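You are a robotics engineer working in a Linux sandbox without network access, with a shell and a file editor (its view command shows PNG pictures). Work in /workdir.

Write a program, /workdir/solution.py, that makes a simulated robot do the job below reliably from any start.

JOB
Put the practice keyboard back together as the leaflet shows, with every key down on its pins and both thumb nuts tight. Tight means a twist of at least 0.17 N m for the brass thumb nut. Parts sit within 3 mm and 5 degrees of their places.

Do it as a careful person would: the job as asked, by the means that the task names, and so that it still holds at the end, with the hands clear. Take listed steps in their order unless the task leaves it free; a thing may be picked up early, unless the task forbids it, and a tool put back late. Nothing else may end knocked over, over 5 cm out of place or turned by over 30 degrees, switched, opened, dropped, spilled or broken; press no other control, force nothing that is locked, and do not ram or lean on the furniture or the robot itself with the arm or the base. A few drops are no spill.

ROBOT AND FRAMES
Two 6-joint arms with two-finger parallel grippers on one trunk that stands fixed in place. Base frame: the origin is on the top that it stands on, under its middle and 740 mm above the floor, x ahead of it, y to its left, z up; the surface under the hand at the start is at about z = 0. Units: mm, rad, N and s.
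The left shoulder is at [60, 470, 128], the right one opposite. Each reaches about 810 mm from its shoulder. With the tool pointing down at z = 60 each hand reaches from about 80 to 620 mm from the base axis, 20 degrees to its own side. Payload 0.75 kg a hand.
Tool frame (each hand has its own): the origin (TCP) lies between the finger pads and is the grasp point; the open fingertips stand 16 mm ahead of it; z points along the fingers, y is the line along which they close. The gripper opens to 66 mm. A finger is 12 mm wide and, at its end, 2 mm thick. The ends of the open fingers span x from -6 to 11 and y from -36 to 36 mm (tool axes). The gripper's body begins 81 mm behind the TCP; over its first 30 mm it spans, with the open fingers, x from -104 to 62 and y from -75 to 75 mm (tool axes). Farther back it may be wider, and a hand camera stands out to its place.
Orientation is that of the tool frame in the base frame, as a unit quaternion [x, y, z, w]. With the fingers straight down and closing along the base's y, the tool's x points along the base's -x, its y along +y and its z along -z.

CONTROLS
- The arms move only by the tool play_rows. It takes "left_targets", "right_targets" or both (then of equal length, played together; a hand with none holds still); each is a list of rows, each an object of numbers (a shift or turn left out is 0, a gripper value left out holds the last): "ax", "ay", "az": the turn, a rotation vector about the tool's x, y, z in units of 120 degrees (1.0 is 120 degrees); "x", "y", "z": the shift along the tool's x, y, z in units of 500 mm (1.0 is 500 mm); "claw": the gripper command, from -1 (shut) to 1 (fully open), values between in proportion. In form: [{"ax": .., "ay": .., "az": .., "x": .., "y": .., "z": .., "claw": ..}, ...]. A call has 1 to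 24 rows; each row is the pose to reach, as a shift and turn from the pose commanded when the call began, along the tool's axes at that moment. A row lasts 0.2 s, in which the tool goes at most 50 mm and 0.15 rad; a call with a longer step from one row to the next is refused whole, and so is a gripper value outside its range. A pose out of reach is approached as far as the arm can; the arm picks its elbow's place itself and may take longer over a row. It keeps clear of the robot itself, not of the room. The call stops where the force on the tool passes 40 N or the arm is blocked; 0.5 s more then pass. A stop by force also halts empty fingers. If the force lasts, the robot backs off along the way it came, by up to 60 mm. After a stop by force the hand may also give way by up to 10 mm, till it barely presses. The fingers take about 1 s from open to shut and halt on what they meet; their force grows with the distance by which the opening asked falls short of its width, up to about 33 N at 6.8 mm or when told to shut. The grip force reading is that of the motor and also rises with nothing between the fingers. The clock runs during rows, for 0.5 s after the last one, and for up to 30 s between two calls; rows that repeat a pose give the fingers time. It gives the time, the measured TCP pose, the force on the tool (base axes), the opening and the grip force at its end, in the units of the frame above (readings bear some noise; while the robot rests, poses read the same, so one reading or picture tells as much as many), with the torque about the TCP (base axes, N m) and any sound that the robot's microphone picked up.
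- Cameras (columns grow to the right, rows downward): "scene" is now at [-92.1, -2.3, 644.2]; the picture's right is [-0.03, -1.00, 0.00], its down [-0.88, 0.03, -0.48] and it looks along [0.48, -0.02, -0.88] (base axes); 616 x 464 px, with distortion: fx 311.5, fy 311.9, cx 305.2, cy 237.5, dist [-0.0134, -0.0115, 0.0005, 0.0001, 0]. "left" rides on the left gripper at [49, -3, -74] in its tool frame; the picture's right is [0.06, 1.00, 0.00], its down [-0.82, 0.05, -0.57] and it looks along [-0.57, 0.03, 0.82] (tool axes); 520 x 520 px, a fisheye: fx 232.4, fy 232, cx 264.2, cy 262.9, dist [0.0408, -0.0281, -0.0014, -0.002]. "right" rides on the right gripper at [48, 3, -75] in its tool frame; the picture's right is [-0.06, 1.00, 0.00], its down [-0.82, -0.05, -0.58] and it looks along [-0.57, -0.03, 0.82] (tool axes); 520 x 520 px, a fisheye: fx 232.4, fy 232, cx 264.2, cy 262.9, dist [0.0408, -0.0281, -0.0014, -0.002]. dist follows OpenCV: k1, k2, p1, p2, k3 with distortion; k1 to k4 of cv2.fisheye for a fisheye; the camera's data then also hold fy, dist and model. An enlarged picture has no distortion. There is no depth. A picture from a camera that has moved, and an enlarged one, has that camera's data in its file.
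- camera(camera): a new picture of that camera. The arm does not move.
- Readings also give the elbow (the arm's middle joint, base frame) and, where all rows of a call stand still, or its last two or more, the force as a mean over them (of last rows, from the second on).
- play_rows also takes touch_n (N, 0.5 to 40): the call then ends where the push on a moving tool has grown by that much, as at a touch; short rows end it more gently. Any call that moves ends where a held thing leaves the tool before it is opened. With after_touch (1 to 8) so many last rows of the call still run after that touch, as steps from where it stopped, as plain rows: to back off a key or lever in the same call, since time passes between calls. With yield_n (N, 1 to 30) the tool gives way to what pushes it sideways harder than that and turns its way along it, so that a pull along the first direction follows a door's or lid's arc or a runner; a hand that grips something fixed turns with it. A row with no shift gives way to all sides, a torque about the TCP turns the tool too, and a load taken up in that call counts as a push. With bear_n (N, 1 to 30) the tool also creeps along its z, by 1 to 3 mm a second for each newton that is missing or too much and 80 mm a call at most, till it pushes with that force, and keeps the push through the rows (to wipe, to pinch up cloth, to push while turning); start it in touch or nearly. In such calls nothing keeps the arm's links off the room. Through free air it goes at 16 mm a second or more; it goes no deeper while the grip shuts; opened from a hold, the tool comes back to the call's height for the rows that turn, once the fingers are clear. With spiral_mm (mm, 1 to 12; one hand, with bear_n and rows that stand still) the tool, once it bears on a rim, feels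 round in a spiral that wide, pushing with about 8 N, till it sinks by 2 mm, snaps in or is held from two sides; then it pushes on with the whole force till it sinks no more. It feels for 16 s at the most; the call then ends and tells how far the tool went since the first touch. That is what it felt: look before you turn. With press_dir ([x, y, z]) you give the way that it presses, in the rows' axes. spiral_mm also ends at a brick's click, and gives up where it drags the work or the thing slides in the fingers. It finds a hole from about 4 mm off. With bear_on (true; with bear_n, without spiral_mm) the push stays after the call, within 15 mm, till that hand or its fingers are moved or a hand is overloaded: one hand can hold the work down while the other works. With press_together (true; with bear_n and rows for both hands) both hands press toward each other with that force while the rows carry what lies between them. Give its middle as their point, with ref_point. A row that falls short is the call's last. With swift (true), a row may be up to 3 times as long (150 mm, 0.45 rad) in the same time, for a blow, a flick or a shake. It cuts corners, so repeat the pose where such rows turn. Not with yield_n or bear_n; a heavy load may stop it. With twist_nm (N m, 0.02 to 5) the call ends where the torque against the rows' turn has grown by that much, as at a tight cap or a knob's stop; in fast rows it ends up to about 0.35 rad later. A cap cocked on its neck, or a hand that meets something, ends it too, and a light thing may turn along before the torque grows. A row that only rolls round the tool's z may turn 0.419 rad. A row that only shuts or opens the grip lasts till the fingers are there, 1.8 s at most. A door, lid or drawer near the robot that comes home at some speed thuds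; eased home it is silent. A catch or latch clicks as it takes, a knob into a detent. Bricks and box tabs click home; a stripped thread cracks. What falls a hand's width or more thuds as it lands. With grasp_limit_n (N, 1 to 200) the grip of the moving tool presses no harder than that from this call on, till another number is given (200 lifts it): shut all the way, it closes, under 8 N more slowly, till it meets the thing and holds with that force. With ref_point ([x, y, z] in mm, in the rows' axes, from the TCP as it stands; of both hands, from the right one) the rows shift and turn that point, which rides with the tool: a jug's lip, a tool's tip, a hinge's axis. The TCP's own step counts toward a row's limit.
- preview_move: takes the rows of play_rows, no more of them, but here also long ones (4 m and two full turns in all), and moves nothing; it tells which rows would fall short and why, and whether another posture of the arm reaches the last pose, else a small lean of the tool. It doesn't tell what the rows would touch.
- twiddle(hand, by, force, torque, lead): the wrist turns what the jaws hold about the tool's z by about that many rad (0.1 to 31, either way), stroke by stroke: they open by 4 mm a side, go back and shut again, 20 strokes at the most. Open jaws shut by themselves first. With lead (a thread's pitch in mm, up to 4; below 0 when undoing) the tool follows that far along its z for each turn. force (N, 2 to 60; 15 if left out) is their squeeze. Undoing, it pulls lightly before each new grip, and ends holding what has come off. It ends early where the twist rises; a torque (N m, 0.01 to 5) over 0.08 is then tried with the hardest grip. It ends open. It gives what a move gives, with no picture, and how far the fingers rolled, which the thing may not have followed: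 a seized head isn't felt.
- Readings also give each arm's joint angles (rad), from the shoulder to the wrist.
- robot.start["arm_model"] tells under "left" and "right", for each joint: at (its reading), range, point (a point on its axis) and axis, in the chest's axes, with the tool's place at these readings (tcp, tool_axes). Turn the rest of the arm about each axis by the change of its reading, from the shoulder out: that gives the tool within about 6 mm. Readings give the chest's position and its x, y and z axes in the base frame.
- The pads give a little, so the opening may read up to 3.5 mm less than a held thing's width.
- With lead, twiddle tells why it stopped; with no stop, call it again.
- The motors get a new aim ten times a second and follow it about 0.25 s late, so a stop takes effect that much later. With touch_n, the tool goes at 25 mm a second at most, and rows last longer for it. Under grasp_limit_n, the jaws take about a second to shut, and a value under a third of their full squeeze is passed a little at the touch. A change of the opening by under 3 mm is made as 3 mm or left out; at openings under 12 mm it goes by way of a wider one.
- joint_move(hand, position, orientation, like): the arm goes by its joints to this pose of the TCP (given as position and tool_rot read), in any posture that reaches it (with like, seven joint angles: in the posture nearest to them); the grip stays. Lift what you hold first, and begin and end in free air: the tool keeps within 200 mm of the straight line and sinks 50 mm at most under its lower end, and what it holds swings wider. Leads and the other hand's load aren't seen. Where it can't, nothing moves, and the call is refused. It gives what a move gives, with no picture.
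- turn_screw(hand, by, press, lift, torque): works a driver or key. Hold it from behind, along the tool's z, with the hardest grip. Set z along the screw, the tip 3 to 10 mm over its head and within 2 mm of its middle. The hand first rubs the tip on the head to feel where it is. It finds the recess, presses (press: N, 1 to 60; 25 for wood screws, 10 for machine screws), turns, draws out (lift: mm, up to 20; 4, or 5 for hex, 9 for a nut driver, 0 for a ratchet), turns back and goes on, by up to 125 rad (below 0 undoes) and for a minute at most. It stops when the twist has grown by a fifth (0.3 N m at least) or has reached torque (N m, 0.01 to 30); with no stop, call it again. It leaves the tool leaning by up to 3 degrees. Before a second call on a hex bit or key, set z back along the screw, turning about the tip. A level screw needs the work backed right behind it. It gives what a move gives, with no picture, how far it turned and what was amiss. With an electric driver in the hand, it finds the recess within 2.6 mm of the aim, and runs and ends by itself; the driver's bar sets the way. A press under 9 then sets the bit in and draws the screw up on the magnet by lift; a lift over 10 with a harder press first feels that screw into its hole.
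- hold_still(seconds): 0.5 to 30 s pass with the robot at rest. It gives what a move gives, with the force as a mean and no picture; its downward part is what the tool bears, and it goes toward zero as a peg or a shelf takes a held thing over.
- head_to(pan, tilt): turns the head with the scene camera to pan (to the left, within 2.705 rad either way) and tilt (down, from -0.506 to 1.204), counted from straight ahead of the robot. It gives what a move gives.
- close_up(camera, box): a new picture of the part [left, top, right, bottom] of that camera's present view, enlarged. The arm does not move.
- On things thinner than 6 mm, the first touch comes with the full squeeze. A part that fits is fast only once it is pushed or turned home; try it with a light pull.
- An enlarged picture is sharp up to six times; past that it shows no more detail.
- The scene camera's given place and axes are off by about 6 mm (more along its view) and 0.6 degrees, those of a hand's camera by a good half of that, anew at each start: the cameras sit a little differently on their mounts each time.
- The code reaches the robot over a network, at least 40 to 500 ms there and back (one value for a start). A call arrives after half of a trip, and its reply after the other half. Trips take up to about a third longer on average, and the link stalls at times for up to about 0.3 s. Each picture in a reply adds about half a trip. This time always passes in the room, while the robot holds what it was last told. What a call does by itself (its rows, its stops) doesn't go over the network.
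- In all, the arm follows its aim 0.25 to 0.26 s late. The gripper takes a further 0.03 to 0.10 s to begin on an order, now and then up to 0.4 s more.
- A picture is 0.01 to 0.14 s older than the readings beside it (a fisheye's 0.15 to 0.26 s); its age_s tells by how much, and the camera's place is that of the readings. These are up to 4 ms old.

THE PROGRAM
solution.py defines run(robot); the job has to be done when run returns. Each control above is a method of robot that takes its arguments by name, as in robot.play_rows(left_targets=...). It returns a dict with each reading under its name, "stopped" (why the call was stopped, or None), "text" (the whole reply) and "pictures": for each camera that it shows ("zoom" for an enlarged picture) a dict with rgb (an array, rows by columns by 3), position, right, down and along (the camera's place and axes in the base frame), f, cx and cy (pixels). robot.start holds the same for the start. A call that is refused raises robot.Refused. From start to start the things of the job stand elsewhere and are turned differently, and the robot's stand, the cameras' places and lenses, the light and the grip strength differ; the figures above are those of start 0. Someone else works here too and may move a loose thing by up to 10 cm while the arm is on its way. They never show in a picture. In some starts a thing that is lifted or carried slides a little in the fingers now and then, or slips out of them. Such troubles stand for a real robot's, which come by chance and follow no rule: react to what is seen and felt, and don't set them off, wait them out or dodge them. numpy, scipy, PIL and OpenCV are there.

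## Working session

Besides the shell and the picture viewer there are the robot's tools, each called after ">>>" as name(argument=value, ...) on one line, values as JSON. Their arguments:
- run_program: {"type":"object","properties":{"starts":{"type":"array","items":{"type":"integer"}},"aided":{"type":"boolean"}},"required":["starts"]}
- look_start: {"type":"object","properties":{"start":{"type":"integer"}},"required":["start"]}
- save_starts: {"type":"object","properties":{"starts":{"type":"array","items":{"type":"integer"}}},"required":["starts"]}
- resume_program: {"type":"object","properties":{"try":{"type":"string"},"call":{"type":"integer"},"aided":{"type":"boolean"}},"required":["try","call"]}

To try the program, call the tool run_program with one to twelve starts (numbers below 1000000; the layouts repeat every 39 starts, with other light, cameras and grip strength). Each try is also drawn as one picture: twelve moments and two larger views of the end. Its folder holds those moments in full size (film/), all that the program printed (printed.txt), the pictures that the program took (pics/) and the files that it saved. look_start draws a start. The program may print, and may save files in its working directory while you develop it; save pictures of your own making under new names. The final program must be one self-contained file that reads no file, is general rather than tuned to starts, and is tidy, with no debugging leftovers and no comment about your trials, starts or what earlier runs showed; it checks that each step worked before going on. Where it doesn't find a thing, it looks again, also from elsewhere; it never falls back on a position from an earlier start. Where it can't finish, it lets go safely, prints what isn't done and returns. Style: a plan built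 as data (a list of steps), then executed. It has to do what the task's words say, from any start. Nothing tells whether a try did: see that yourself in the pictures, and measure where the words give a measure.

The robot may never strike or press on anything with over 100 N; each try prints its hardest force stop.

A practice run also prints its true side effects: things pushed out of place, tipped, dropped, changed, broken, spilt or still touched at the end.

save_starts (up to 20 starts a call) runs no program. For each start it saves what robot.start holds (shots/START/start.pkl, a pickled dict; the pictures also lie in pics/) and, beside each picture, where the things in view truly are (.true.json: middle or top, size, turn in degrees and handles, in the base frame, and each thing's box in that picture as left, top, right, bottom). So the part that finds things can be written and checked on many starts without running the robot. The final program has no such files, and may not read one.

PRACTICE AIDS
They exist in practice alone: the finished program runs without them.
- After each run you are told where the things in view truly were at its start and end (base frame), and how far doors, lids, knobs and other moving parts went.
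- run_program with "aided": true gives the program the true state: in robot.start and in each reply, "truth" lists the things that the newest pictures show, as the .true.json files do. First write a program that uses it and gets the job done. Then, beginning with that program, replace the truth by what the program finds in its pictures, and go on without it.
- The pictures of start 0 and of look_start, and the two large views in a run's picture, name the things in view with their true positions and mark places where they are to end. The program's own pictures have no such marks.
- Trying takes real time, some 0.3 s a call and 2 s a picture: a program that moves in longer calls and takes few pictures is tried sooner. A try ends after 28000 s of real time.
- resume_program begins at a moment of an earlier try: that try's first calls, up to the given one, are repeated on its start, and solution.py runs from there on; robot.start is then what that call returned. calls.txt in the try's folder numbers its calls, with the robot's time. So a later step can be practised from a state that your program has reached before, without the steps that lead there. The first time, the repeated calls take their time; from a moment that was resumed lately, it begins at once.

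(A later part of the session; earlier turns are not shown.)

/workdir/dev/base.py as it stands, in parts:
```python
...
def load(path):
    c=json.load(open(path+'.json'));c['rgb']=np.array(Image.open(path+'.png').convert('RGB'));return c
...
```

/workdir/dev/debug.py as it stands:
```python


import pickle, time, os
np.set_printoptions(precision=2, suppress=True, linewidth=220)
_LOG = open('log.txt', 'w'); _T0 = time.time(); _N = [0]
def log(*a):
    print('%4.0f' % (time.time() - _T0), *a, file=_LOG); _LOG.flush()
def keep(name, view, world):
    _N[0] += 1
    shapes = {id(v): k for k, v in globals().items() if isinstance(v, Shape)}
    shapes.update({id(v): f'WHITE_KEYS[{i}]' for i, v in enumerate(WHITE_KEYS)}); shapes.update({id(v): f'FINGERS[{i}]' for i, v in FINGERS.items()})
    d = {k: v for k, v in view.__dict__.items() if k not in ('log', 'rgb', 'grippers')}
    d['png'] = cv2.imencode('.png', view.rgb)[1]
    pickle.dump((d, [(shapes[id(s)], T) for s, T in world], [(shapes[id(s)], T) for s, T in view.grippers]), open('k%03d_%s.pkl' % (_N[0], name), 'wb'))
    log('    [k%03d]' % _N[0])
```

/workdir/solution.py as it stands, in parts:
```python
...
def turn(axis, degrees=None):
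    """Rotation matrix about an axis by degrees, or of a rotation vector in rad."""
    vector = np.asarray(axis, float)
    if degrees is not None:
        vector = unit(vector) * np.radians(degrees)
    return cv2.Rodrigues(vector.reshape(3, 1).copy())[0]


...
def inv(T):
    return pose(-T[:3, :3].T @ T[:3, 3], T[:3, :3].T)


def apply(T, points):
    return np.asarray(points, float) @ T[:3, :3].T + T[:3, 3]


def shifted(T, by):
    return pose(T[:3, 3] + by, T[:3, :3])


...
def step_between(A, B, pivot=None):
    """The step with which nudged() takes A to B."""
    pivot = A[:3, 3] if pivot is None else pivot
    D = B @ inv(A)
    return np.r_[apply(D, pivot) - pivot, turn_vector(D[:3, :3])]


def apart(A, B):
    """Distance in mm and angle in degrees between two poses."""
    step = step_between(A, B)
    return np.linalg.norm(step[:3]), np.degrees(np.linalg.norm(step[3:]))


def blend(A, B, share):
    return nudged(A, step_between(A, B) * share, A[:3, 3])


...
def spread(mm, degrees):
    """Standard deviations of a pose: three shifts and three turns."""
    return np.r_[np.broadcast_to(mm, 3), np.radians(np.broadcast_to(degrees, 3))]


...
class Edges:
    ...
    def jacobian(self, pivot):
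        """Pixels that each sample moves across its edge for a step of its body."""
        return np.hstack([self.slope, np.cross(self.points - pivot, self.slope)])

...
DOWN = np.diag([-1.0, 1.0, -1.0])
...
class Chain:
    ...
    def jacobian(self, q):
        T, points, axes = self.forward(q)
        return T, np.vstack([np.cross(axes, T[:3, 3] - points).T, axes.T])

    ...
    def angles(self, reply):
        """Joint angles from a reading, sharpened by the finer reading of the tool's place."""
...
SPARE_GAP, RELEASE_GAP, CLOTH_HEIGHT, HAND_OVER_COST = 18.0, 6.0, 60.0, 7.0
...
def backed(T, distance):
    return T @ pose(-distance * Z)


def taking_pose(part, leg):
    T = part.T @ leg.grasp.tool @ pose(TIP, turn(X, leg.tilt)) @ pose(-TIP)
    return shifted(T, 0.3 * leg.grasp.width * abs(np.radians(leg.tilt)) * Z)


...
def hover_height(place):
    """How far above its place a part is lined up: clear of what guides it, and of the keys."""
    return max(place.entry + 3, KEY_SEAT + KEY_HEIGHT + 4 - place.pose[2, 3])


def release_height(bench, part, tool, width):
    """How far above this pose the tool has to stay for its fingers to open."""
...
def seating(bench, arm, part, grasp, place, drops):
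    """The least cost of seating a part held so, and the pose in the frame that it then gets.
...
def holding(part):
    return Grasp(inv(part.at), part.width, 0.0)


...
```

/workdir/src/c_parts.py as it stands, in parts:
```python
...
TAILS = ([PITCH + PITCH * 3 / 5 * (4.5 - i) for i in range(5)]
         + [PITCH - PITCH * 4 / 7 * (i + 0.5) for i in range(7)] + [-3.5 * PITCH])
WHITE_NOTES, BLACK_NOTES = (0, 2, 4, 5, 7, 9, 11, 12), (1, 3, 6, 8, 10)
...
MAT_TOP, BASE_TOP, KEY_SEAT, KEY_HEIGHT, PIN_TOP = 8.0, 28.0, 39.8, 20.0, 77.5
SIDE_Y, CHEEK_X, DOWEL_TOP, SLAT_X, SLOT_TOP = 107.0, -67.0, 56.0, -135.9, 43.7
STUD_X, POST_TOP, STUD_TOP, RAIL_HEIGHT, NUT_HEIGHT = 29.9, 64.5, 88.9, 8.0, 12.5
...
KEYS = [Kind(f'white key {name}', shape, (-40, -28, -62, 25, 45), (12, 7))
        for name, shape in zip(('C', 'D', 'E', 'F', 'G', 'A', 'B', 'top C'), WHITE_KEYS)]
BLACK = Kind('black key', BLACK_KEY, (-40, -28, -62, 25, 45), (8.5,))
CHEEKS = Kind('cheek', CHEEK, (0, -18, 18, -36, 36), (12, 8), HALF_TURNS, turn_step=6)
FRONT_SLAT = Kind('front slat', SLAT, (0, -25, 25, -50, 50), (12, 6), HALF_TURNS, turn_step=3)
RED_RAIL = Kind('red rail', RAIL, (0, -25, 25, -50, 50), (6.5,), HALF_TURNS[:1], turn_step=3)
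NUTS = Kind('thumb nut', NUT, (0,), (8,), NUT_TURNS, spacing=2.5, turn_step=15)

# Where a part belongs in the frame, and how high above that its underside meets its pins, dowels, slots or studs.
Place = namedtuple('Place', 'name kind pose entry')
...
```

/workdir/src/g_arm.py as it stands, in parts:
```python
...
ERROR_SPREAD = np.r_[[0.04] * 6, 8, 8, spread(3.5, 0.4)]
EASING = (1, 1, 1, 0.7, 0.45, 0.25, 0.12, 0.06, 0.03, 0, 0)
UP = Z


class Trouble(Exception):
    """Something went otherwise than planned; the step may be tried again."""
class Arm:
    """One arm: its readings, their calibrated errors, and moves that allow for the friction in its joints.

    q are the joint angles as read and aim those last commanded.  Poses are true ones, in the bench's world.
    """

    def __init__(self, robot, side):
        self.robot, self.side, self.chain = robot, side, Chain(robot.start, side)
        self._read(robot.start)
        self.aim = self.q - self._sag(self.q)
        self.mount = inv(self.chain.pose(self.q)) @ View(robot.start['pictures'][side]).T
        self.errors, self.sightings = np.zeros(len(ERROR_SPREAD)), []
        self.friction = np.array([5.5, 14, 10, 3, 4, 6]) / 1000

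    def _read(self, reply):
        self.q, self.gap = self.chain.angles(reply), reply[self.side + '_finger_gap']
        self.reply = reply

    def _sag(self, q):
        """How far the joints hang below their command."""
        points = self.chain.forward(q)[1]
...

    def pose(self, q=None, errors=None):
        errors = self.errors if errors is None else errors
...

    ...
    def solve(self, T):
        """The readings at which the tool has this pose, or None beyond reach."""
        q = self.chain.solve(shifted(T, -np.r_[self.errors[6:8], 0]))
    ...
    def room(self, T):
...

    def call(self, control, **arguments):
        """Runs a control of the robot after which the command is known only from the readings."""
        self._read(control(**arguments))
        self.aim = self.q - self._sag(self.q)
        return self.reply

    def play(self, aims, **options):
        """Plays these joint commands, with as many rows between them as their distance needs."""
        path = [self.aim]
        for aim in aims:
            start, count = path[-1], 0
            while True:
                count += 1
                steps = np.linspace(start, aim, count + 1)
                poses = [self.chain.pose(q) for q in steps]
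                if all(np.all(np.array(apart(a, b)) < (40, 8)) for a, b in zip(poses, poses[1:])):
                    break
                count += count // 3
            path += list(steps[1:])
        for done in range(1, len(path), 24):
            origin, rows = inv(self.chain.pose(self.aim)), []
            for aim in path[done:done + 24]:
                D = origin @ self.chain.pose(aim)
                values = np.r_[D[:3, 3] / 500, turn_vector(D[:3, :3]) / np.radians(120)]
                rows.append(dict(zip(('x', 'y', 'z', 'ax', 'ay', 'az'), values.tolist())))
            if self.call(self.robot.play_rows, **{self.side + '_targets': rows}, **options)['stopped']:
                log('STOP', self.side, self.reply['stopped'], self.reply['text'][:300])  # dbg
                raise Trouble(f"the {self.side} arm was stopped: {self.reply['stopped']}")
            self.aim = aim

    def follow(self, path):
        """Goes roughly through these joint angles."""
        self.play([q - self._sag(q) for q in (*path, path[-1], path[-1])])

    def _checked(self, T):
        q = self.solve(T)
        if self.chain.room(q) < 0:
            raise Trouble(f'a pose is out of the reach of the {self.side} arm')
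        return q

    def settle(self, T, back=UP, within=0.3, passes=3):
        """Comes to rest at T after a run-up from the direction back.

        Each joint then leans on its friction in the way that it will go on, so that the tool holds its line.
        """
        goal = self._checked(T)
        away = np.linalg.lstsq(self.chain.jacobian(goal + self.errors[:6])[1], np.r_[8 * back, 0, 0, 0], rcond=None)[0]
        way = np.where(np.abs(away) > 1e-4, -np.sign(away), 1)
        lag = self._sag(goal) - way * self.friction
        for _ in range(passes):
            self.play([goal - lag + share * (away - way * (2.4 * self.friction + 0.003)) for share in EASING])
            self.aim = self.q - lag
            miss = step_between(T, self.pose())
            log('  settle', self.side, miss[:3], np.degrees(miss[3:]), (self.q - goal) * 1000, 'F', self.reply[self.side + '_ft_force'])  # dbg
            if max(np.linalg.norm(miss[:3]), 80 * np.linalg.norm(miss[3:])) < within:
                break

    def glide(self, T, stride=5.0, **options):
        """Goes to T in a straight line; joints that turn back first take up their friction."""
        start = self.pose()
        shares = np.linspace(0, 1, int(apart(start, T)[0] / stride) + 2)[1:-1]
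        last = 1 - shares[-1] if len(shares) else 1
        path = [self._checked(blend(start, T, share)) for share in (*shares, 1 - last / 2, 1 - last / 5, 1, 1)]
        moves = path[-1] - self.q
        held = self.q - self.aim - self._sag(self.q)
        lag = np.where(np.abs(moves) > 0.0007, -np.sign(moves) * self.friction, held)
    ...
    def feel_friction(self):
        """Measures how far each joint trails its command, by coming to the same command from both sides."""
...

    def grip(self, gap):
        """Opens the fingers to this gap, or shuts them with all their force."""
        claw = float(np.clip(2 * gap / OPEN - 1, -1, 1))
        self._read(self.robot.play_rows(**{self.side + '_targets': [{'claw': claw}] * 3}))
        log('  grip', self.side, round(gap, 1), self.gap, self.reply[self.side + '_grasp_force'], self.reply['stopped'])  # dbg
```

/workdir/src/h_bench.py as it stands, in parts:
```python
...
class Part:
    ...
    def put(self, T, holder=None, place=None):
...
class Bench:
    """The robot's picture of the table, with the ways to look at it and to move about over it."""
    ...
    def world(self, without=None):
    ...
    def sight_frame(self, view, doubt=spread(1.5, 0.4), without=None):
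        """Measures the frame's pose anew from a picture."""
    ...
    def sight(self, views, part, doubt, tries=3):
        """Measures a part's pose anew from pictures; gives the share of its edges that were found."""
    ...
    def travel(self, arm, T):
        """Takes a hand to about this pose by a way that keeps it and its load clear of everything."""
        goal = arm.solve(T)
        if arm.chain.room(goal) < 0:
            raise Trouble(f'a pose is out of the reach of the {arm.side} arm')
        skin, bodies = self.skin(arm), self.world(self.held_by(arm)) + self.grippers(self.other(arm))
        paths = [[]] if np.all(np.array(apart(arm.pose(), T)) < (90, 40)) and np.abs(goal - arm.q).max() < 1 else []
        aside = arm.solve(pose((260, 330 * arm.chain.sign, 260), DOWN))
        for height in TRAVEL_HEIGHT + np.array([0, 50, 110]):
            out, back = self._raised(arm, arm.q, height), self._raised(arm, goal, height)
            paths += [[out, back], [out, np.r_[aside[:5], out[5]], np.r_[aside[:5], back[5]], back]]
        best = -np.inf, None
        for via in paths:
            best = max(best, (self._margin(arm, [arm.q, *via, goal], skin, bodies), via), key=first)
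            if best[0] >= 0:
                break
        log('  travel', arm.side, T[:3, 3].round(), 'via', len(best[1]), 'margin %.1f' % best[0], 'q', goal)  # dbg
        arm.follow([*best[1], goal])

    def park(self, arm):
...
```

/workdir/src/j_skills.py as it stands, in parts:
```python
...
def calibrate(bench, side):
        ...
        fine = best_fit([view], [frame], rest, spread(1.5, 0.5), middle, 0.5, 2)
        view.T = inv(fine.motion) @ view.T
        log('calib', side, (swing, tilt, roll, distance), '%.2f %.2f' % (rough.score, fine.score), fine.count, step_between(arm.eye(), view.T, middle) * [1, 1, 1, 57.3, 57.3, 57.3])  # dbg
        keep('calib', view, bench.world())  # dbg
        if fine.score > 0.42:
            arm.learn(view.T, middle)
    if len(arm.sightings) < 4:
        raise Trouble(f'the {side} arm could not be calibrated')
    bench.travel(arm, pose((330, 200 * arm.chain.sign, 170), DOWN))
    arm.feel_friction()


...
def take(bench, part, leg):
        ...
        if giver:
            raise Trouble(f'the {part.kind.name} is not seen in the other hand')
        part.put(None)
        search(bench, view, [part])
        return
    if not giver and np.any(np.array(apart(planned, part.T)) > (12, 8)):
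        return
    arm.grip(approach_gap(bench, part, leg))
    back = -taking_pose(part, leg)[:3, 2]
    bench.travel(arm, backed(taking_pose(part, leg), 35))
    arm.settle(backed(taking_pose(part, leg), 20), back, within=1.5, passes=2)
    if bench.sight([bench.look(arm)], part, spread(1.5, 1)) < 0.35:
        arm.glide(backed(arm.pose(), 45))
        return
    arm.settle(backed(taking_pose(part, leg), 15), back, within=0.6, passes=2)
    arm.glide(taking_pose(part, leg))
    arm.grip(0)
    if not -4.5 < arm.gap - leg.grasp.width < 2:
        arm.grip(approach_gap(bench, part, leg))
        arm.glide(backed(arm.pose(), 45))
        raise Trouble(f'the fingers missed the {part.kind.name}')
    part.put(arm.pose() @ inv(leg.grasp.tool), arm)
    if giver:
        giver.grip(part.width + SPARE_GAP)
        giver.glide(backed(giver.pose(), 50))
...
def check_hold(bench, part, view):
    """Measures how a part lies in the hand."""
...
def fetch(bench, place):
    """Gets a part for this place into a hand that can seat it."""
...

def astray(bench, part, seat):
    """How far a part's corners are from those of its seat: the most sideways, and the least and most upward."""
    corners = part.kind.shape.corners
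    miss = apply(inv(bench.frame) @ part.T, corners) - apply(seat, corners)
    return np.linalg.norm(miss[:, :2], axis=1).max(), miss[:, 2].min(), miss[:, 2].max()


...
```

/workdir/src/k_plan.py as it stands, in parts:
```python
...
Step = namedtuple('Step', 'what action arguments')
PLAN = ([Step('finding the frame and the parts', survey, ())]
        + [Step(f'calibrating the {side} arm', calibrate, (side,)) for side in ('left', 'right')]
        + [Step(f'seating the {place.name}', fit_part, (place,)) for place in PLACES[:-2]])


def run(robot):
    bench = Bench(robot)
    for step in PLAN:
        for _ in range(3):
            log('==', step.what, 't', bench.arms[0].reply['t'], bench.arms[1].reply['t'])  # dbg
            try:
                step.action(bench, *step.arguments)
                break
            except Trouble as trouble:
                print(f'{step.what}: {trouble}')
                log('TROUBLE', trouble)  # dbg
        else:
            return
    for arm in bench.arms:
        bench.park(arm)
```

```bash
cd /workdir && python - <<'EOF'
s=open('src/g_arm.py').read()
s=s.replace('''EASING = (1, 1, 1, 0.7, 0.45, 0.25, 0.12, 0.06, 0.03, 0, 0)
UP = Z
''','''# For each joint: how far it trails its command and how much that scatters, in rad, and its stiffness in N mm per rad.
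FRICTION = np.array([5.8, 12.5, 8.8, 2.2, 2.5, 5.0]) / 1000
SCATTER = np.array([1.5, 2.2, 4.0, 2.0, 4.0, 2.8]) / 1000
STIFFNESS = np.array([150, 150, 90, 30, 30, 10]) * 1000.0
''')
s=s.replace('''        self.friction = np.array([5.5, 14, 10, 3, 4, 6]) / 1000
''','''        self.lag = np.c_[np.zeros(6), FRICTION]
        self.lag_doubt = np.array([np.diag([0.004, 0.2 * f]) ** 2 for f in FRICTION])
''')
s=s.replace('''    q are the joint angles as read and aim those last commanded.  Poses are true ones, in the bench's world.
''','''    q are the joint angles as read and aim those last commanded.  lag holds, for each joint, its offset from its
    command and its friction, as learned from the last moves.  Poses are true ones, in the bench's world.
''')
a=s.index('    def call(self');b=s.index('    def play(self')
s=s[:a]+'''    def call(self, control, **arguments):
        """Runs a control of the robot after which the command is known only from the readings."""
        self._read(control(**arguments))
        self.aim = self._command(self.q)
        return self.reply

    def _command(self, q):
        return q - self._sag(q) - self.lag[:, 0]

'''+s[b:]
a=s.index('    def follow(self');b=s.index('    def grip(self')
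s=s[:a]+'''    def follow(self, path):
        """Goes roughly through these joint angles."""
        self.play([self._command(q) for q in (*path, path[-1])])
        self.lag_doubt += np.diag([0.003, 0.0005]) ** 2

    def reach(self, T):
        q = self.solve(T)
        if self.chain.room(q) < 0:
            raise Trouble(f'a pose is out of the reach of the {self.side} arm')
        return q

    def glide(self, T, press=None):
        """Goes to T in a straight line; each joint that has to move first takes up its friction.

        Where the tool may be in touch, press is the force in N with which it is to bear down.
        """
        start = self.pose()
        shares = np.linspace(0, 1, int(apart(start, T)[0] / 6) + 3)
        path = [self.q] + [self.reach(blend(start, T, share)) for share in (*shares[1:], 1)]
        way = np.sign(path[-1] - self.q) * (np.abs(path[-1] - self.q) > SCATTER / 2)
        lead = way * self.lag[:, 1] - (press or 0) * self.chain.jacobian(self.q)[1][2] / STIFFNESS
        self.play([self._command(q) + lead for q in path])
        if press is None:
            self._note_lag(way, np.clip(self.q - path[-1], -3 * SCATTER, 3 * SCATTER))
        log('  glide', self.side, press, step_between(T, self.pose()) * [1, 1, 1, 57.3, 57.3, 57.3], ((self.q - path[-1]) * 1000).round(), 'F', self.reply[self.side + '_ft_force'])  # dbg

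    def _note_lag(self, way, miss):
        """A Kalman update of each joint's offset and friction, from how far it missed its goal when going this way."""
        effect = np.c_[np.abs(way), -way]
        shared = np.einsum('jab,jb->ja', self.lag_doubt, effect)
        gain = shared / (np.sum(shared * effect, 1) + SCATTER ** 2)[:, None]
        self.lag += gain * miss[:, None]
        self.lag_doubt += np.diag([0.0005, 0.0001]) ** 2 - gain[:, :, None] * shared[:, None, :]

'''+s[b:]
s=s.replace("        self.aim = self.q - self._sag(self.q)\n        self.mount","        self.mount").replace("for f in FRICTION])\n","for f in FRICTION])\n        self.aim = self._command(self.q)\n")
open('src/g_arm.py','w').write(s)

s=open('src/h_bench.py').read()
s=s.replace('''        goal = arm.solve(T)
        if arm.chain.room(goal) < 0:
            raise Trouble(f'a pose is out of the reach of the {arm.side} arm')
''','''        goal = arm.reach(T)
''')
open('src/h_bench.py','w').write(s)

s=open('src/j_skills.py').read()
s=s.replace('''    bench.travel(arm, pose((330, 200 * arm.chain.sign, 170), DOWN))
    arm.feel_friction()
''','''    bench.park(arm)
''')
s=s.replace('''    back = -taking_pose(part, leg)[:3, 2]
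    bench.travel(arm, backed(taking_pose(part, leg), 35))
    arm.settle(backed(taking_pose(part, leg), 20), back, within=1.5, passes=2)
''','''    for distance in (35, 24):
        arm.glide(backed(taking_pose(part, leg), distance))
''')
s=s.replace('''    arm.settle(backed(taking_pose(part, leg), 15), back, within=0.6, passes=2)
    arm.glide(taking_pose(part, leg))
''','''    for distance in (16, 4):
        arm.glide(backed(taking_pose(part, leg), distance))
    arm.glide(taking_pose(part, leg), press=0)
''')
s=s[:s.index('def astray(')]
open('src/j_skills.py','w').write(s.rstrip('\n')+'\n\n\n')
EOF
cat > src/jk_seat.py <<'EOF'
# ------------------------------------------------------------------ seating

# Sideways offsets in mm at which a part that stands on its pins is tried, from the middle outward.
FEELING = [0.45 * np.sqrt(k) * turn(Z, 137.5 * k)[0] for k in range(18)]


class Seating:
    """The way of a held part down to its seat; heights count from there."""

    def __init__(self, bench, part, place):
        self.bench, self.part, self.place, self.arm = bench, part, place, part.holder
        cost, self.seat = seating(bench, self.arm, part, holding(part), place, {})
        if cost == np.inf:
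            raise Trouble(f"the {part.kind.name} can't be seated as it is held")

    def tool(self, height, aside=0):
        return shifted(self.bench.frame @ self.seat, height * Z + aside) @ inv(self.part.at)

    def misses(self):
        """How far the places where the part meets its guides are from their seats, in the frame's axes."""
        guides = apply(inv(self.seat) @ self.place.pose, self.place.guides)
        return apply(inv(self.bench.frame) @ self.part.T, guides) - apply(self.seat, guides)

    @property
    def height(self):
        return self.misses()[:, 2].max()

    @property
    def aside(self):
        return np.linalg.norm(self.misses()[:, :2], axis=1).max()

    def look(self):
        view = self.bench.look(self.arm)
        self.bench.sight_frame(view)
        check_hold(self.bench, self.part, view)
        log(' seen', self.misses().ravel())  # dbg

    def go(self, height, aside=0, press=None):
        self.arm.glide(self.tool(height, aside), press)
        log(' at', '%.1f' % height, self.misses().ravel())  # dbg

    def line_up(self):
        """Comes down in ever shorter steps till the part is just over its guides."""
        entry, hover = self.place.entry, hover_height(self.place)
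        self.bench.travel(self.arm, self.tool(hover + 18))
        self.look()
        self.go(hover + 10)
        self.go(hover + 4)
        self.look()
        for height in np.arange(hover - 2, entry + 7, -6):
            self.go(height)
        for attempt in range(4):
            if attempt:
                self.go(entry + 11)
                self.go(entry + 7)
            self.go(entry + 4)
            self.go(entry + 2, press=0)
            if self.aside < self.place.play * (1 + 0.25 * attempt) or self.height < entry - 2:
                break

    def enter(self):
        """Gets the part onto its guides, feeling about with a light push if it comes to stand on them."""
        entry = self.place.entry
        self.go(entry - 4.5, press=0)
        for count, aside in enumerate(FEELING):
            if self.height < entry - 2.5 or count % 5 == 1:
                self.look()
            if self.height < entry - 2.5:
                return
            if np.ptp(self.misses()[:, 2]) > 4:
                break
            self.go(min(self.height, entry) - 1.5, aside, press=self.place.press)
        self.give_up("didn't find its guides")

    def sink(self, to):
        """Goes down along the guides, rocking the part where it sticks."""
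        stuck = 0
        while self.height > to + 1.2:
            before = self.height
            self.go(max(before - 9, to), FEELING[stuck], press=self.place.press * min(stuck, 3) / 2)
            stuck += self.height > before - 1
            if stuck > 7:
                self.give_up('stuck on the way down')
        self.look()

    def give_up(self, why):
        self.go(hover_height(self.place) + 8, press=0)
        raise Trouble(f'the {self.part.kind.name} {why}')

    def let_go(self):
        self.arm.grip(self.part.width + RELEASE_GAP)
        self.part.put(self.bench.frame @ self.seat, place=self.place)
        self.arm.glide(shifted(self.arm.pose(), 22 * Z))
        self.arm.grip(50)
        view = self.bench.look(self.arm)
        self.bench.sight_frame(view, without=self.part)
        score = self.bench.sight([view], self.part, spread((0.7, 0.7, 3), (0.7, 1.5, 0.7)))
        log(' SEATED', self.place.name, '%.2f' % score, self.misses().ravel())  # dbg


def fit_part(bench, place):
    part = fetch(bench, place)
    way = Seating(bench, part, place)
    way.line_up()
    way.enter()
    way.sink(release_height(bench, part, way.tool(0), part.width))
    way.let_go()


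def screw_on(bench, place):
    part = fetch(bench, place)
    way, arm = Seating(bench, part, place), part.holder
    way.line_up()
    way.go(place.entry - 3, press=0)
    way.look()
    for aside in FEELING[:3]:  # dbg
        way.go(way.height - 1.5, aside, press=3)  # dbg
    way.look()  # dbg
    for k in range(2):  # dbg
        r = arm.call(bench.robot.twiddle, hand=arm.side, by=6.3, force=15, torque=0.25, lead=1.0)  # dbg
        log(r['text'][:700])  # dbg
        log(' at', way.misses())  # dbg
        keep('tw', bench.look(arm), bench.world())  # dbg
    raise SystemExit  # dbg


EOF
python - <<'EOF'
s=open('/workdir/src/c_parts.py').read()
a=s.index('# Where a part belongs in the frame')
s=s[:a]+'''# Where a part belongs in the frame; the points of its underside that meet its pins, dowels, slots or studs, and how
# high above its place they do so; how far off it may then be, in mm, and how hard it may be pushed, in N.
Place = namedtuple('Place', 'name kind pose guides entry play press')


def key_place(kind, note, name=None):
    guides = np.outer((0, -66 if note in BLACK_NOTES else -104), X)
    return Place(name or kind.name, kind, pose((0, TAILS[note], KEY_SEAT)), guides, PIN_TOP - KEY_SEAT, 0.9, 1.5)


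WHITE_PLACES = [key_place(kind, note) for kind, note in zip(KEYS, WHITE_NOTES)]
BLACK_PLACES = [key_place(BLACK, note, f'black key {name} sharp') for note, name in zip(BLACK_NOTES, 'CDFGA')]
SIDES = (('left', SIDE_Y), ('right', -SIDE_Y))
CHEEK_PLACES = [Place(f'{side} cheek', CHEEKS, pose((CHEEK_X, y, BASE_TOP)), np.outer((-36, 36), X), DOWEL_TOP - BASE_TOP, 0.6, 4)
                for side, y in SIDES]
SLAT_PLACE = Place('front slat', FRONT_SLAT, pose((SLAT_X, 0, BASE_TOP), turn(Z, 90)), np.outer((-102, 102), X),
                   SLOT_TOP - BASE_TOP, 0.7, 3)
RAIL_PLACE = Place('red rail', RED_RAIL, pose((STUD_X, 0, POST_TOP), turn(Z, 90)), np.outer((-SIDE_Y, SIDE_Y), X),
                   STUD_TOP - POST_TOP, 0.8, 3)
NUT_PLACES = [Place(f'{side} thumb nut', NUTS, pose((STUD_X, y, POST_TOP + RAIL_HEIGHT)), np.zeros((1, 3)),
                    STUD_TOP - POST_TOP - RAIL_HEIGHT, 0.5, 3) for side, y in SIDES]
PLACES = WHITE_PLACES + BLACK_PLACES + CHEEK_PLACES + [SLAT_PLACE, RAIL_PLACE] + NUT_PLACES


'''
open('/workdir/src/c_parts.py','w').write(s)
s=open('/workdir/src/k_plan.py').read()
s=s.replace("for place in PLACES[:-2]])","for place in PLACES[:-2]]\n        + [Step(f'screwing on the {place.name}', screw_on, (place,)) for place in NUT_PLACES])")
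s=s.replace('''    bench = Bench(robot)
    for step in PLAN:
''','''    robot = Counted(robot)  # dbg
    bench = Bench(robot) if not RESUME else resumed(robot)  # dbg
    if False:  # dbg
        pass  # dbg
    bench = Bench(robot)  # fin
    for step in PLAN:
        if skip(bench, step):  # dbg
            continue  # dbg
''').replace("    if False:  # dbg\n        pass  # dbg\n","")
open('/workdir/src/k_plan.py','w').write(s)
EOF
cat >> dev/debug.py <<'EOF'

RESUME = None
ONLY = None
class Counted:
    def __init__(self, robot): self._r, self.n = robot, 0
    def __getattr__(self, name):
        f = getattr(self._r, name)
        if not callable(f) or name == 'Refused': return f
        def g(**k):
            self.n += 1
            return f(**k)
        return g
def _named():
    d = {k: v for k, v in globals().items() if isinstance(v, (Shape, Kind))}
    for n in ('WHITE_KEYS', 'KEYS', 'PLACES'): d.update({f'{n}[{i}]': v for i, v in enumerate(globals()[n])})
    return d
_AT = [0]
def skip(bench, step):
    i = [s is step for s in PLAN].index(True)
    if i < _AT[0] or (ONLY and i not in ONLY): return True
    names = {id(v): k for k, v in _named().items()}; names[id(bench.robot)] = 'robot'
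    names.update({id(c): c.__name__ for c in (Bench, Arm, Part, Chain)})
    class P(pickle.Pickler):
        def persistent_id(self, o): return names.get(id(o))
    for a in bench.arms: a.reply = {k: v for k, v in a.reply.items() if k.startswith(('left', 'right')) or k in ('t', 'stopped', 'text')}
    with open('state_%02d_call%d.pkl' % (i, bench.robot.n), 'wb') as f: P(f).dump(bench)
def load_state(path, robot):
    class U(pickle.Unpickler):
        def persistent_load(self, k): return robot if k == 'robot' else eval(k)
    return U(open(path, 'rb')).load()
def resumed(robot):
    import glob
    f = glob.glob('/workdir/runs/%s/state_%02d_call*.pkl' % RESUME)[0]
    _AT[0], robot.n = RESUME[1], int(f.split('call')[-1][:-4])
    return load_state(f, robot)
EOF
cat > build.sh <<'EOF'
#!/bin/bash
# build.sh final | build.sh [extra dev file | python statement]
cd /workdir
if [ "$1" = final ]; then cat src/*.py | grep -v '# dbg$' | sed 's/  # fin$//' > solution.py
else (cat src/*.py | grep -v '# fin$'; cat dev/debug.py; for a in "$@"; do if [ -f "$a" ]; then cat "$a"; else echo "$a"; fi; done) > solution.py; fi
python -c "import ast;ast.parse(open('solution.py').read())" && wc -l solution.py
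EOF
./build.sh
```

```text
1777 solution.py
```

>>> run_program(starts=[12,35,1], aided=true)

```text
start 12: the program ran to its end; ended at 402 s after 202 calls; force stops 0; side effects: kb white2 is still touched; picture: runs/020_start12/film.png
truly, at the start (base frame, mm): red-dot piano key middle [431.0, 242.0, 22.0], turned 180.0 degrees; orange-dot piano key middle [485.0, -282.0, 22.0], turned 0.0 degrees; yellow-dot piano key middle [327.0, -282.0, 22.0], turned 0.0 degrees; green-dot piano key middle [480.0, 242.0, 22.0], turned 180.0 degrees; teal-dot piano key middle [336.0, 242.0, 22.0], turned 180.0 degrees; blue-dot piano key middle [379.0, -282.0, 22.0], turned 0.0 degrees; purple-dot piano key middle [392.0, 242.0, 22.0], turned 180.0 degrees; pink-dot piano key middle [433.0, -282.0, 22.0], turned 0.0 degrees; black piano key middle [290.0, 217.0, 24.0], turned 180.0 degrees; black piano key middle [247.0, 217.0, 24.0], turned 180.0 degrees; black piano key middle [204.0, 217.0, 24.0], turned 180.0 degrees; black piano key middle [282.0, -257.0, 24.0], turned 0.0 degrees; black piano key middle [237.0, -257.0, 24.0], turned 0.0 degrees; cheek block middle [477.0, 413.0, 25.0], turned -126.0 degrees; cheek block middle [425.0, -428.0, 25.0], turned -90.0 degrees; front slat middle [185.0, -20.0, 21.0], turned -90.0 degrees
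truly, at the end (base frame, mm): red-dot piano key middle [384.0, 62.0, 54.0], turned -90.0 degrees; orange-dot piano key middle [385.0, 39.0, 54.0], turned -90.0 degrees; yellow-dot piano key middle [344.0, 15.0, 101.0], turned -90.0 degrees; green-dot piano key middle [480.0, 242.0, 22.0], turned 180.0 degrees; teal-dot piano key middle [336.0, 242.0, 22.0], turned 180.0 degrees; blue-dot piano key middle [379.0, -282.0, 22.0], turned 0.0 degrees; purple-dot piano key middle [392.0, 242.0, 22.0], turned 180.0 degrees; pink-dot piano key middle [433.0, -282.0, 22.0], turned 0.0 degrees; black piano key middle [290.0, 217.0, 24.0], turned 180.0 degrees; black piano key middle [247.0, 217.0, 24.0], turned 180.0 degrees; black piano key middle [204.0, 217.0, 24.0], turned 180.0 degrees; black piano key middle [282.0, -257.0, 24.0], turned 0.0 degrees; black piano key middle [237.0, -257.0, 24.0], turned 0.0 degrees; cheek block middle [477.0, 413.0, 25.0], turned -126.0 degrees; cheek block middle [425.0, -428.0, 25.0], turned -90.0 degrees; front slat middle [185.0, -20.0, 21.0], turned -90.0 degrees
seating the white key E: the white key E didn't find its guides
seating the white key E: the white key E didn't find its guides
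seating the white key E: the white key E didn't find its guides

start 35: the program ran to its end; ended at 1387 s after 786 calls; force stops 0; side effects: kb rail is still touched; picture: runs/020_start35/film.png
truly, at the start (base frame, mm): red-dot piano key middle [431.0, 242.0, 22.0], turned 180.0 degrees; orange-dot piano key middle [485.0, -282.0, 22.0], turned 0.0 degrees; yellow-dot piano key middle [327.0, -282.0, 22.0], turned 0.0 degrees; green-dot piano key middle [480.0, 242.0, 22.0], turned 180.0 degrees; teal-dot piano key middle [336.0, 242.0, 22.0], turned 180.0 degrees; blue-dot piano key middle [379.0, -282.0, 22.0], turned 0.0 degrees; purple-dot piano key middle [392.0, 242.0, 22.0], turned 180.0 degrees; pink-dot piano key middle [433.0, -282.0, 22.0], turned 0.0 degrees; black piano key middle [290.0, 217.0, 24.0], turned 180.0 degrees; black piano key middle [247.0, 217.0, 24.0], turned 180.0 degrees; black piano key middle [204.0, 217.0, 24.0], turned 180.0 degrees; black piano key middle [282.0, -257.0, 24.0], turned 0.0 degrees; black piano key middle [237.0, -257.0, 24.0], turned 0.0 degrees; cheek block middle [425.0, 388.0, 25.0], turned -90.0 degrees; cheek block middle [425.0, -428.0, 25.0], turned -90.0 degrees; front slat middle [97.0, -78.0, 13.0], turned -89.0 degrees
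truly, at the end (base frame, mm): red-dot piano key middle [386.0, 63.0, 54.0], turned -89.0 degrees; orange-dot piano key middle [386.0, 39.0, 54.0], turned -89.0 degrees; yellow-dot piano key middle [385.0, 15.0, 54.0], turned -90.0 degrees; green-dot piano key middle [385.0, -8.0, 54.0], turned -90.0 degrees; teal-dot piano key middle [387.0, -32.0, 54.0], turned -90.0 degrees; blue-dot piano key middle [386.0, -55.0, 54.0], turned -89.0 degrees; purple-dot piano key middle [385.0, -78.0, 54.0], turned -90.0 degrees; pink-dot piano key middle [385.0, -102.0, 54.0], turned -90.0 degrees; black piano key middle [411.0, 53.0, 56.0], turned -90.0 degrees; black piano key middle [410.0, 25.0, 56.0], turned -90.0 degrees; black piano key middle [410.0, -70.0, 56.0], turned -90.0 degrees; black piano key middle [410.0, -17.0, 56.0], turned -90.0 degrees; black piano key middle [411.0, -43.0, 56.0], turned -90.0 degrees; cheek block middle [336.0, 87.0, 45.0], turned 90.0 degrees; cheek block middle [336.0, -127.0, 45.0], turned 90.0 degrees; front slat middle [267.0, -20.0, 41.0], turned -90.0 degrees
seating the red rail: the red rail didn't find its guides
seating the red rail: the red rail didn't find its guides
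seating the red rail: the red rail didn't find its guides

start 1: the program ran to its end; ended at 1428 s after 834 calls; force stops 0; side effects: kb rail is still touched; picture: runs/020_start1/film.png
truly, at the start (base frame, mm): red-dot piano key middle [431.0, 342.0, 22.0], turned 180.0 degrees; orange-dot piano key middle [485.0, -182.0, 22.0], turned 0.0 degrees; yellow-dot piano key middle [327.0, -182.0, 22.0], turned 0.0 degrees; green-dot piano key middle [480.0, 342.0, 22.0], turned 180.0 degrees; teal-dot piano key middle [336.0, 342.0, 22.0], turned -180.0 degrees; blue-dot piano key middle [379.0, -182.0, 22.0], turned 0.0 degrees; purple-dot piano key middle [392.0, 342.0, 22.0], turned -180.0 degrees; pink-dot piano key middle [433.0, -182.0, 22.0], turned 0.0 degrees; black piano key middle [290.0, 317.0, 24.0], turned -180.0 degrees; black piano key middle [247.0, 317.0, 24.0], turned 180.0 degrees; black piano key middle [204.0, 317.0, 24.0], turned 180.0 degrees; black piano key middle [282.0, -157.0, 24.0], turned 0.0 degrees; black piano key middle [237.0, -157.0, 24.0], turned 0.0 degrees; cheek block middle [516.0, 539.0, 11.0], turned -115.0 degrees; cheek block middle [425.0, -328.0, 25.0], turned -90.0 degrees; front slat middle [185.0, 80.0, 21.0], turned -90.0 degrees
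truly, at the end (base frame, mm): red-dot piano key middle [386.0, 162.0, 54.0], turned -90.0 degrees; orange-dot piano key middle [387.0, 138.0, 54.0], turned -90.0 degrees; yellow-dot piano key middle [386.0, 115.0, 54.0], turned -90.0 degrees; green-dot piano key middle [387.0, 92.0, 54.0], turned -90.0 degrees; teal-dot piano key middle [387.0, 68.0, 54.0], turned -90.0 degrees; blue-dot piano key middle [386.0, 45.0, 54.0], turned -90.0 degrees; purple-dot piano key middle [386.0, 22.0, 54.0], turned -90.0 degrees; pink-dot piano key middle [387.0, -2.0, 54.0], turned -90.0 degrees; black piano key middle [410.0, 83.0, 56.0], turned -90.0 degrees; black piano key middle [410.0, 153.0, 56.0], turned -90.0 degrees; black piano key middle [411.0, 124.0, 56.0], turned -90.0 degrees; black piano key middle [410.0, 30.0, 56.0], turned -90.0 degrees; black piano key middle [411.0, 56.0, 56.0], turned -90.0 degrees; cheek block middle [335.0, -27.0, 45.0], turned 90.0 degrees; cheek block middle [336.0, 187.0, 45.0], turned -90.0 degrees; front slat middle [267.0, 80.0, 41.0], turned -90.0 degrees
seating the front slat: the front slat didn't find its guides
seating the red rail: the red rail didn't find its guides
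seating the red rail: the red rail didn't find its guides
seating the red rail: the red rail didn't find its guides
```

```bash
cd /workdir && ls runs/020_start12/state* && awk '/seating the white key E/{f++} f==1' runs/020_start12/log.txt | grep -v '^ *[0-9]*  *\[k' | cut -c1-170 | head -70
```

```text
runs/020_start12/state_00_call0.pkl
runs/020_start12/state_01_call10.pkl
runs/020_start12/state_02_call31.pkl
runs/020_start12/state_03_call55.pkl
runs/020_start12/state_04_call87.pkl
runs/020_start12/state_05_call126.pkl
 433 == seating the white key E t 214.8 280.7
 433 route white key E 0.8 [('right', array([-40.,   0.,   9.]), array([ 0.3, -0. , -1. ]), 0)]
 433   travel right [ 337. -319.   95.] via 2 margin 2.0 q [ 0.31 -0.14  2.22  0.33  0.96  1.7 ]
 445   grip right 48.1 49.9 0.0 None
 446   sight white key E 0.49 203 [14.18  5.45  3.36 -0.29  0.01 -0.38] sd [0.28 1.   1.18 1.08 2.27 0.13]
 446 route white key E 0.8 [('right', array([-40.,   0.,   9.]), array([ 0.3, -0. , -1. ]), 0)]
 446   travel right [ 351. -313.   98.] via 0 margin 7.0 q [ 0.32 -0.1   2.16  0.32  0.98  1.73]
 449   grip right 48.1 49.9 0.1 None
 450   sight white key E 0.49 190 [ 0.3   1.89 -0.5  -0.39  0.01 -0.04] sd [0.24 1.65 1.35 1.13 1.95 0.11]
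 451   grip right 31.1 30.7 0.0 None
 453   glide right None [ 1.12 -0.59  0.74 -0.34 -0.07 -0.14] [ 1.  1. -5. -9.  3.  9.] F [1.8, -0.9, 2.9]
 454   glide right None [ 0.74 -0.24 -1.61 -0.1  -0.24  0.04] [ 0.  3.  2. -2. -9. -1.] F [0.8, -0.4, 3.3]
 455   sight white key E 0.54 201 [ 0.22  1.62 -1.97  0.35  0.07  0.03] sd [0.15 1.02 0.91 0.76 1.23 0.08]
 456   glide right None [ 0.56 -0.47 -0.45 -0.12  0.03  0.04] [-1.  3. -2. -2.  1. -0.] F [1.3, 0.0, 2.3]
 458   glide right None [-0.16 -0.38  0.03 -0.03  0.06  0.14] [-1. -0. -0. -0.  2. -3.] F [0.8, -0.7, 2.2]
 459   glide right 0 [ 0.02 -0.8   0.9   0.01  0.09  0.06] [-3. -2. -1. -0.  6. -3.] F [0.8, -0.5, 2.1]
 463   grip right 0 11.8 33.0 None
 468   glide right None [-0.73 -0.38  2.25  0.13 -0.29  0.11] [-0. -9.  3.  0.  1. -2.] F [-0.1, 0.0, -4.2]
 469   sight white key E 0.48 205 [ 0.22  0.38 -2.75  0.47  0.08  0.39] sd [0.21 1.26 0.76 0.71 1.84 0.09]
 469 route white key E 0.0 [('right', array([-40.,   0.,  12.]), array([ 0.3, -0. , -1. ]), 0)]
 469   travel right [361.  19. 125.] via 2 margin 3.7 q [ 1.09  0.69  0.9  -0.19  1.42 -2.05]
 485   frame 0.76 0.69 572 [ 0.06  0.06 -0.02  0.09  0.02 -0.09]
 485   sight white key E 0.52 201 [ 0.42  0.24  0.08 -0.04 -0.48  0.08] sd [0.76 0.18 0.66 1.49 0.58 0.1 ]
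 485  seen [ 2.02  0.32 66.72  2.02  0.32 66.18]
 488   glide right None [-0.17 -1.25 -0.02  0.1   0.13  0.08] [-2. -7. 12.  3. -6. -2.] F [2.4, 1.7, 1.9]
 488  at 50.7 [-0.12 -0.83 50.58 -0.12 -0.98 50.81]
 490   glide right None [-1.79 -1.68 -3.96 -0.62  0.44  0.1 ] [ 1.  2.  9.  2.  2. -2.] F [-2.8, -6.5, -0.6]
 490  at 44.7 [-1.91 -1.64 40.39 -1.91 -1.81 41.21]
 491   frame 0.74 0.67 606 [-0.01 -0.08  0.19 -0.07 -0.01  0.03]
 491   sight white key E 0.56 199 [-0.49  0.01  0.68  0.04  1.18  0.02] sd [0.66 0.18 0.63 1.48 0.57 0.09]
 491  seen [-2.65 -1.58 40.55 -2.61 -1.73 43.53]
 493   glide right None [-1.04  0.98 -0.98 -0.12  0.5   0.11] [  0.   7. -11.   8.   9.  -5.] F [4.2, 8.2, -0.1]
 493  at 41.7 [-1.16  1.22 40.31 -1.16  1.02 41.22]
 495   glide right 0 [-0.82  1.23  0.    0.24  0.3   0.05] [-0.  2. -4.  7.  1. -2.] F [3.5, 8.7, -1.2]
 495  at 39.7 [-0.85  1.57 39.45 -0.85  1.49 40.  ]
 497   glide right None [ 0.7   0.31  0.81 -0.22 -0.17  0.35] [ 0.  3. -8. -4.  5. -7.] F [2.5, 4.6, -1.4]
 497  at 48.7 [ 0.91  0.73 49.64  0.91  0.1  49.34]
 498   glide right None [ 0.05  0.95  3.7   0.27 -0.08  0.06] [ 0. -1. -9.  1.  6. -2.] F [4.2, 7.6, 1.2]
 498  at 44.7 [ 0.22  1.35 48.46  0.22  1.25 48.32]
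 502   glide right None [-0.07  0.6   0.58  0.15  0.04 -0.16] [ 0.  1. -4.  2.  2.  3.] F [0.2, 1.4, 1.1]
 502  at 41.7 [ 0.02  0.74 42.24  0.02  1.04 42.32]
 503   glide right 0 [-0.31  0.14 -1.17  0.03  0.09 -0.03] [ 0.  1.  3.  2. -3.  1.] F [4.0, 6.4, 1.1]
 503  at 39.7 [-0.25  0.32 38.45 -0.25  0.37 38.62]
 508   glide right 0 [-0.15  0.97  1.98  0.26 -0.17  0.15] [ 1. -3. -2. -1. -2. -1.] F [-2.2, -3.7, 2.8]
 508  at 33.2 [ 0.03  1.39 35.32  0.03  1.11 35.  ]
 515   glide right 1.5 [-0.23  1.03  1.07  0.15 -0.22  0.09] [ 2. -1. -2. -3. -1.  1.] F [-2.3, -1.2, 4.9]
 515  at 33.8 [-0.03  1.34 35.06 -0.03  1.18 34.65]
 517   frame 0.73 0.67 590 [-0.17  0.05 -0.38 -0.02 -0.   -0.04]
 517   sight white key E 0.56 185 [ 2.23  0.04  1.17 -0.17 -3.29  0.04] sd [0.56 0.25 0.7  2.19 0.63 0.17]
 517  seen [ 3.09  1.31 37.68  3.28  0.97 31.32]
 523   glide right 0 [-0.36 -0.42 -1.76  0.22  0.03 -0.02] [ -1.  -5.  16.   2. -13.   2.] F [-5.4, -8.4, -2.3]
 523  at 48.7 [-0.26 -0.12 46.92 -0.26 -0.09 46.97]
 523 TROUBLE the white key E didn't find its guides
```

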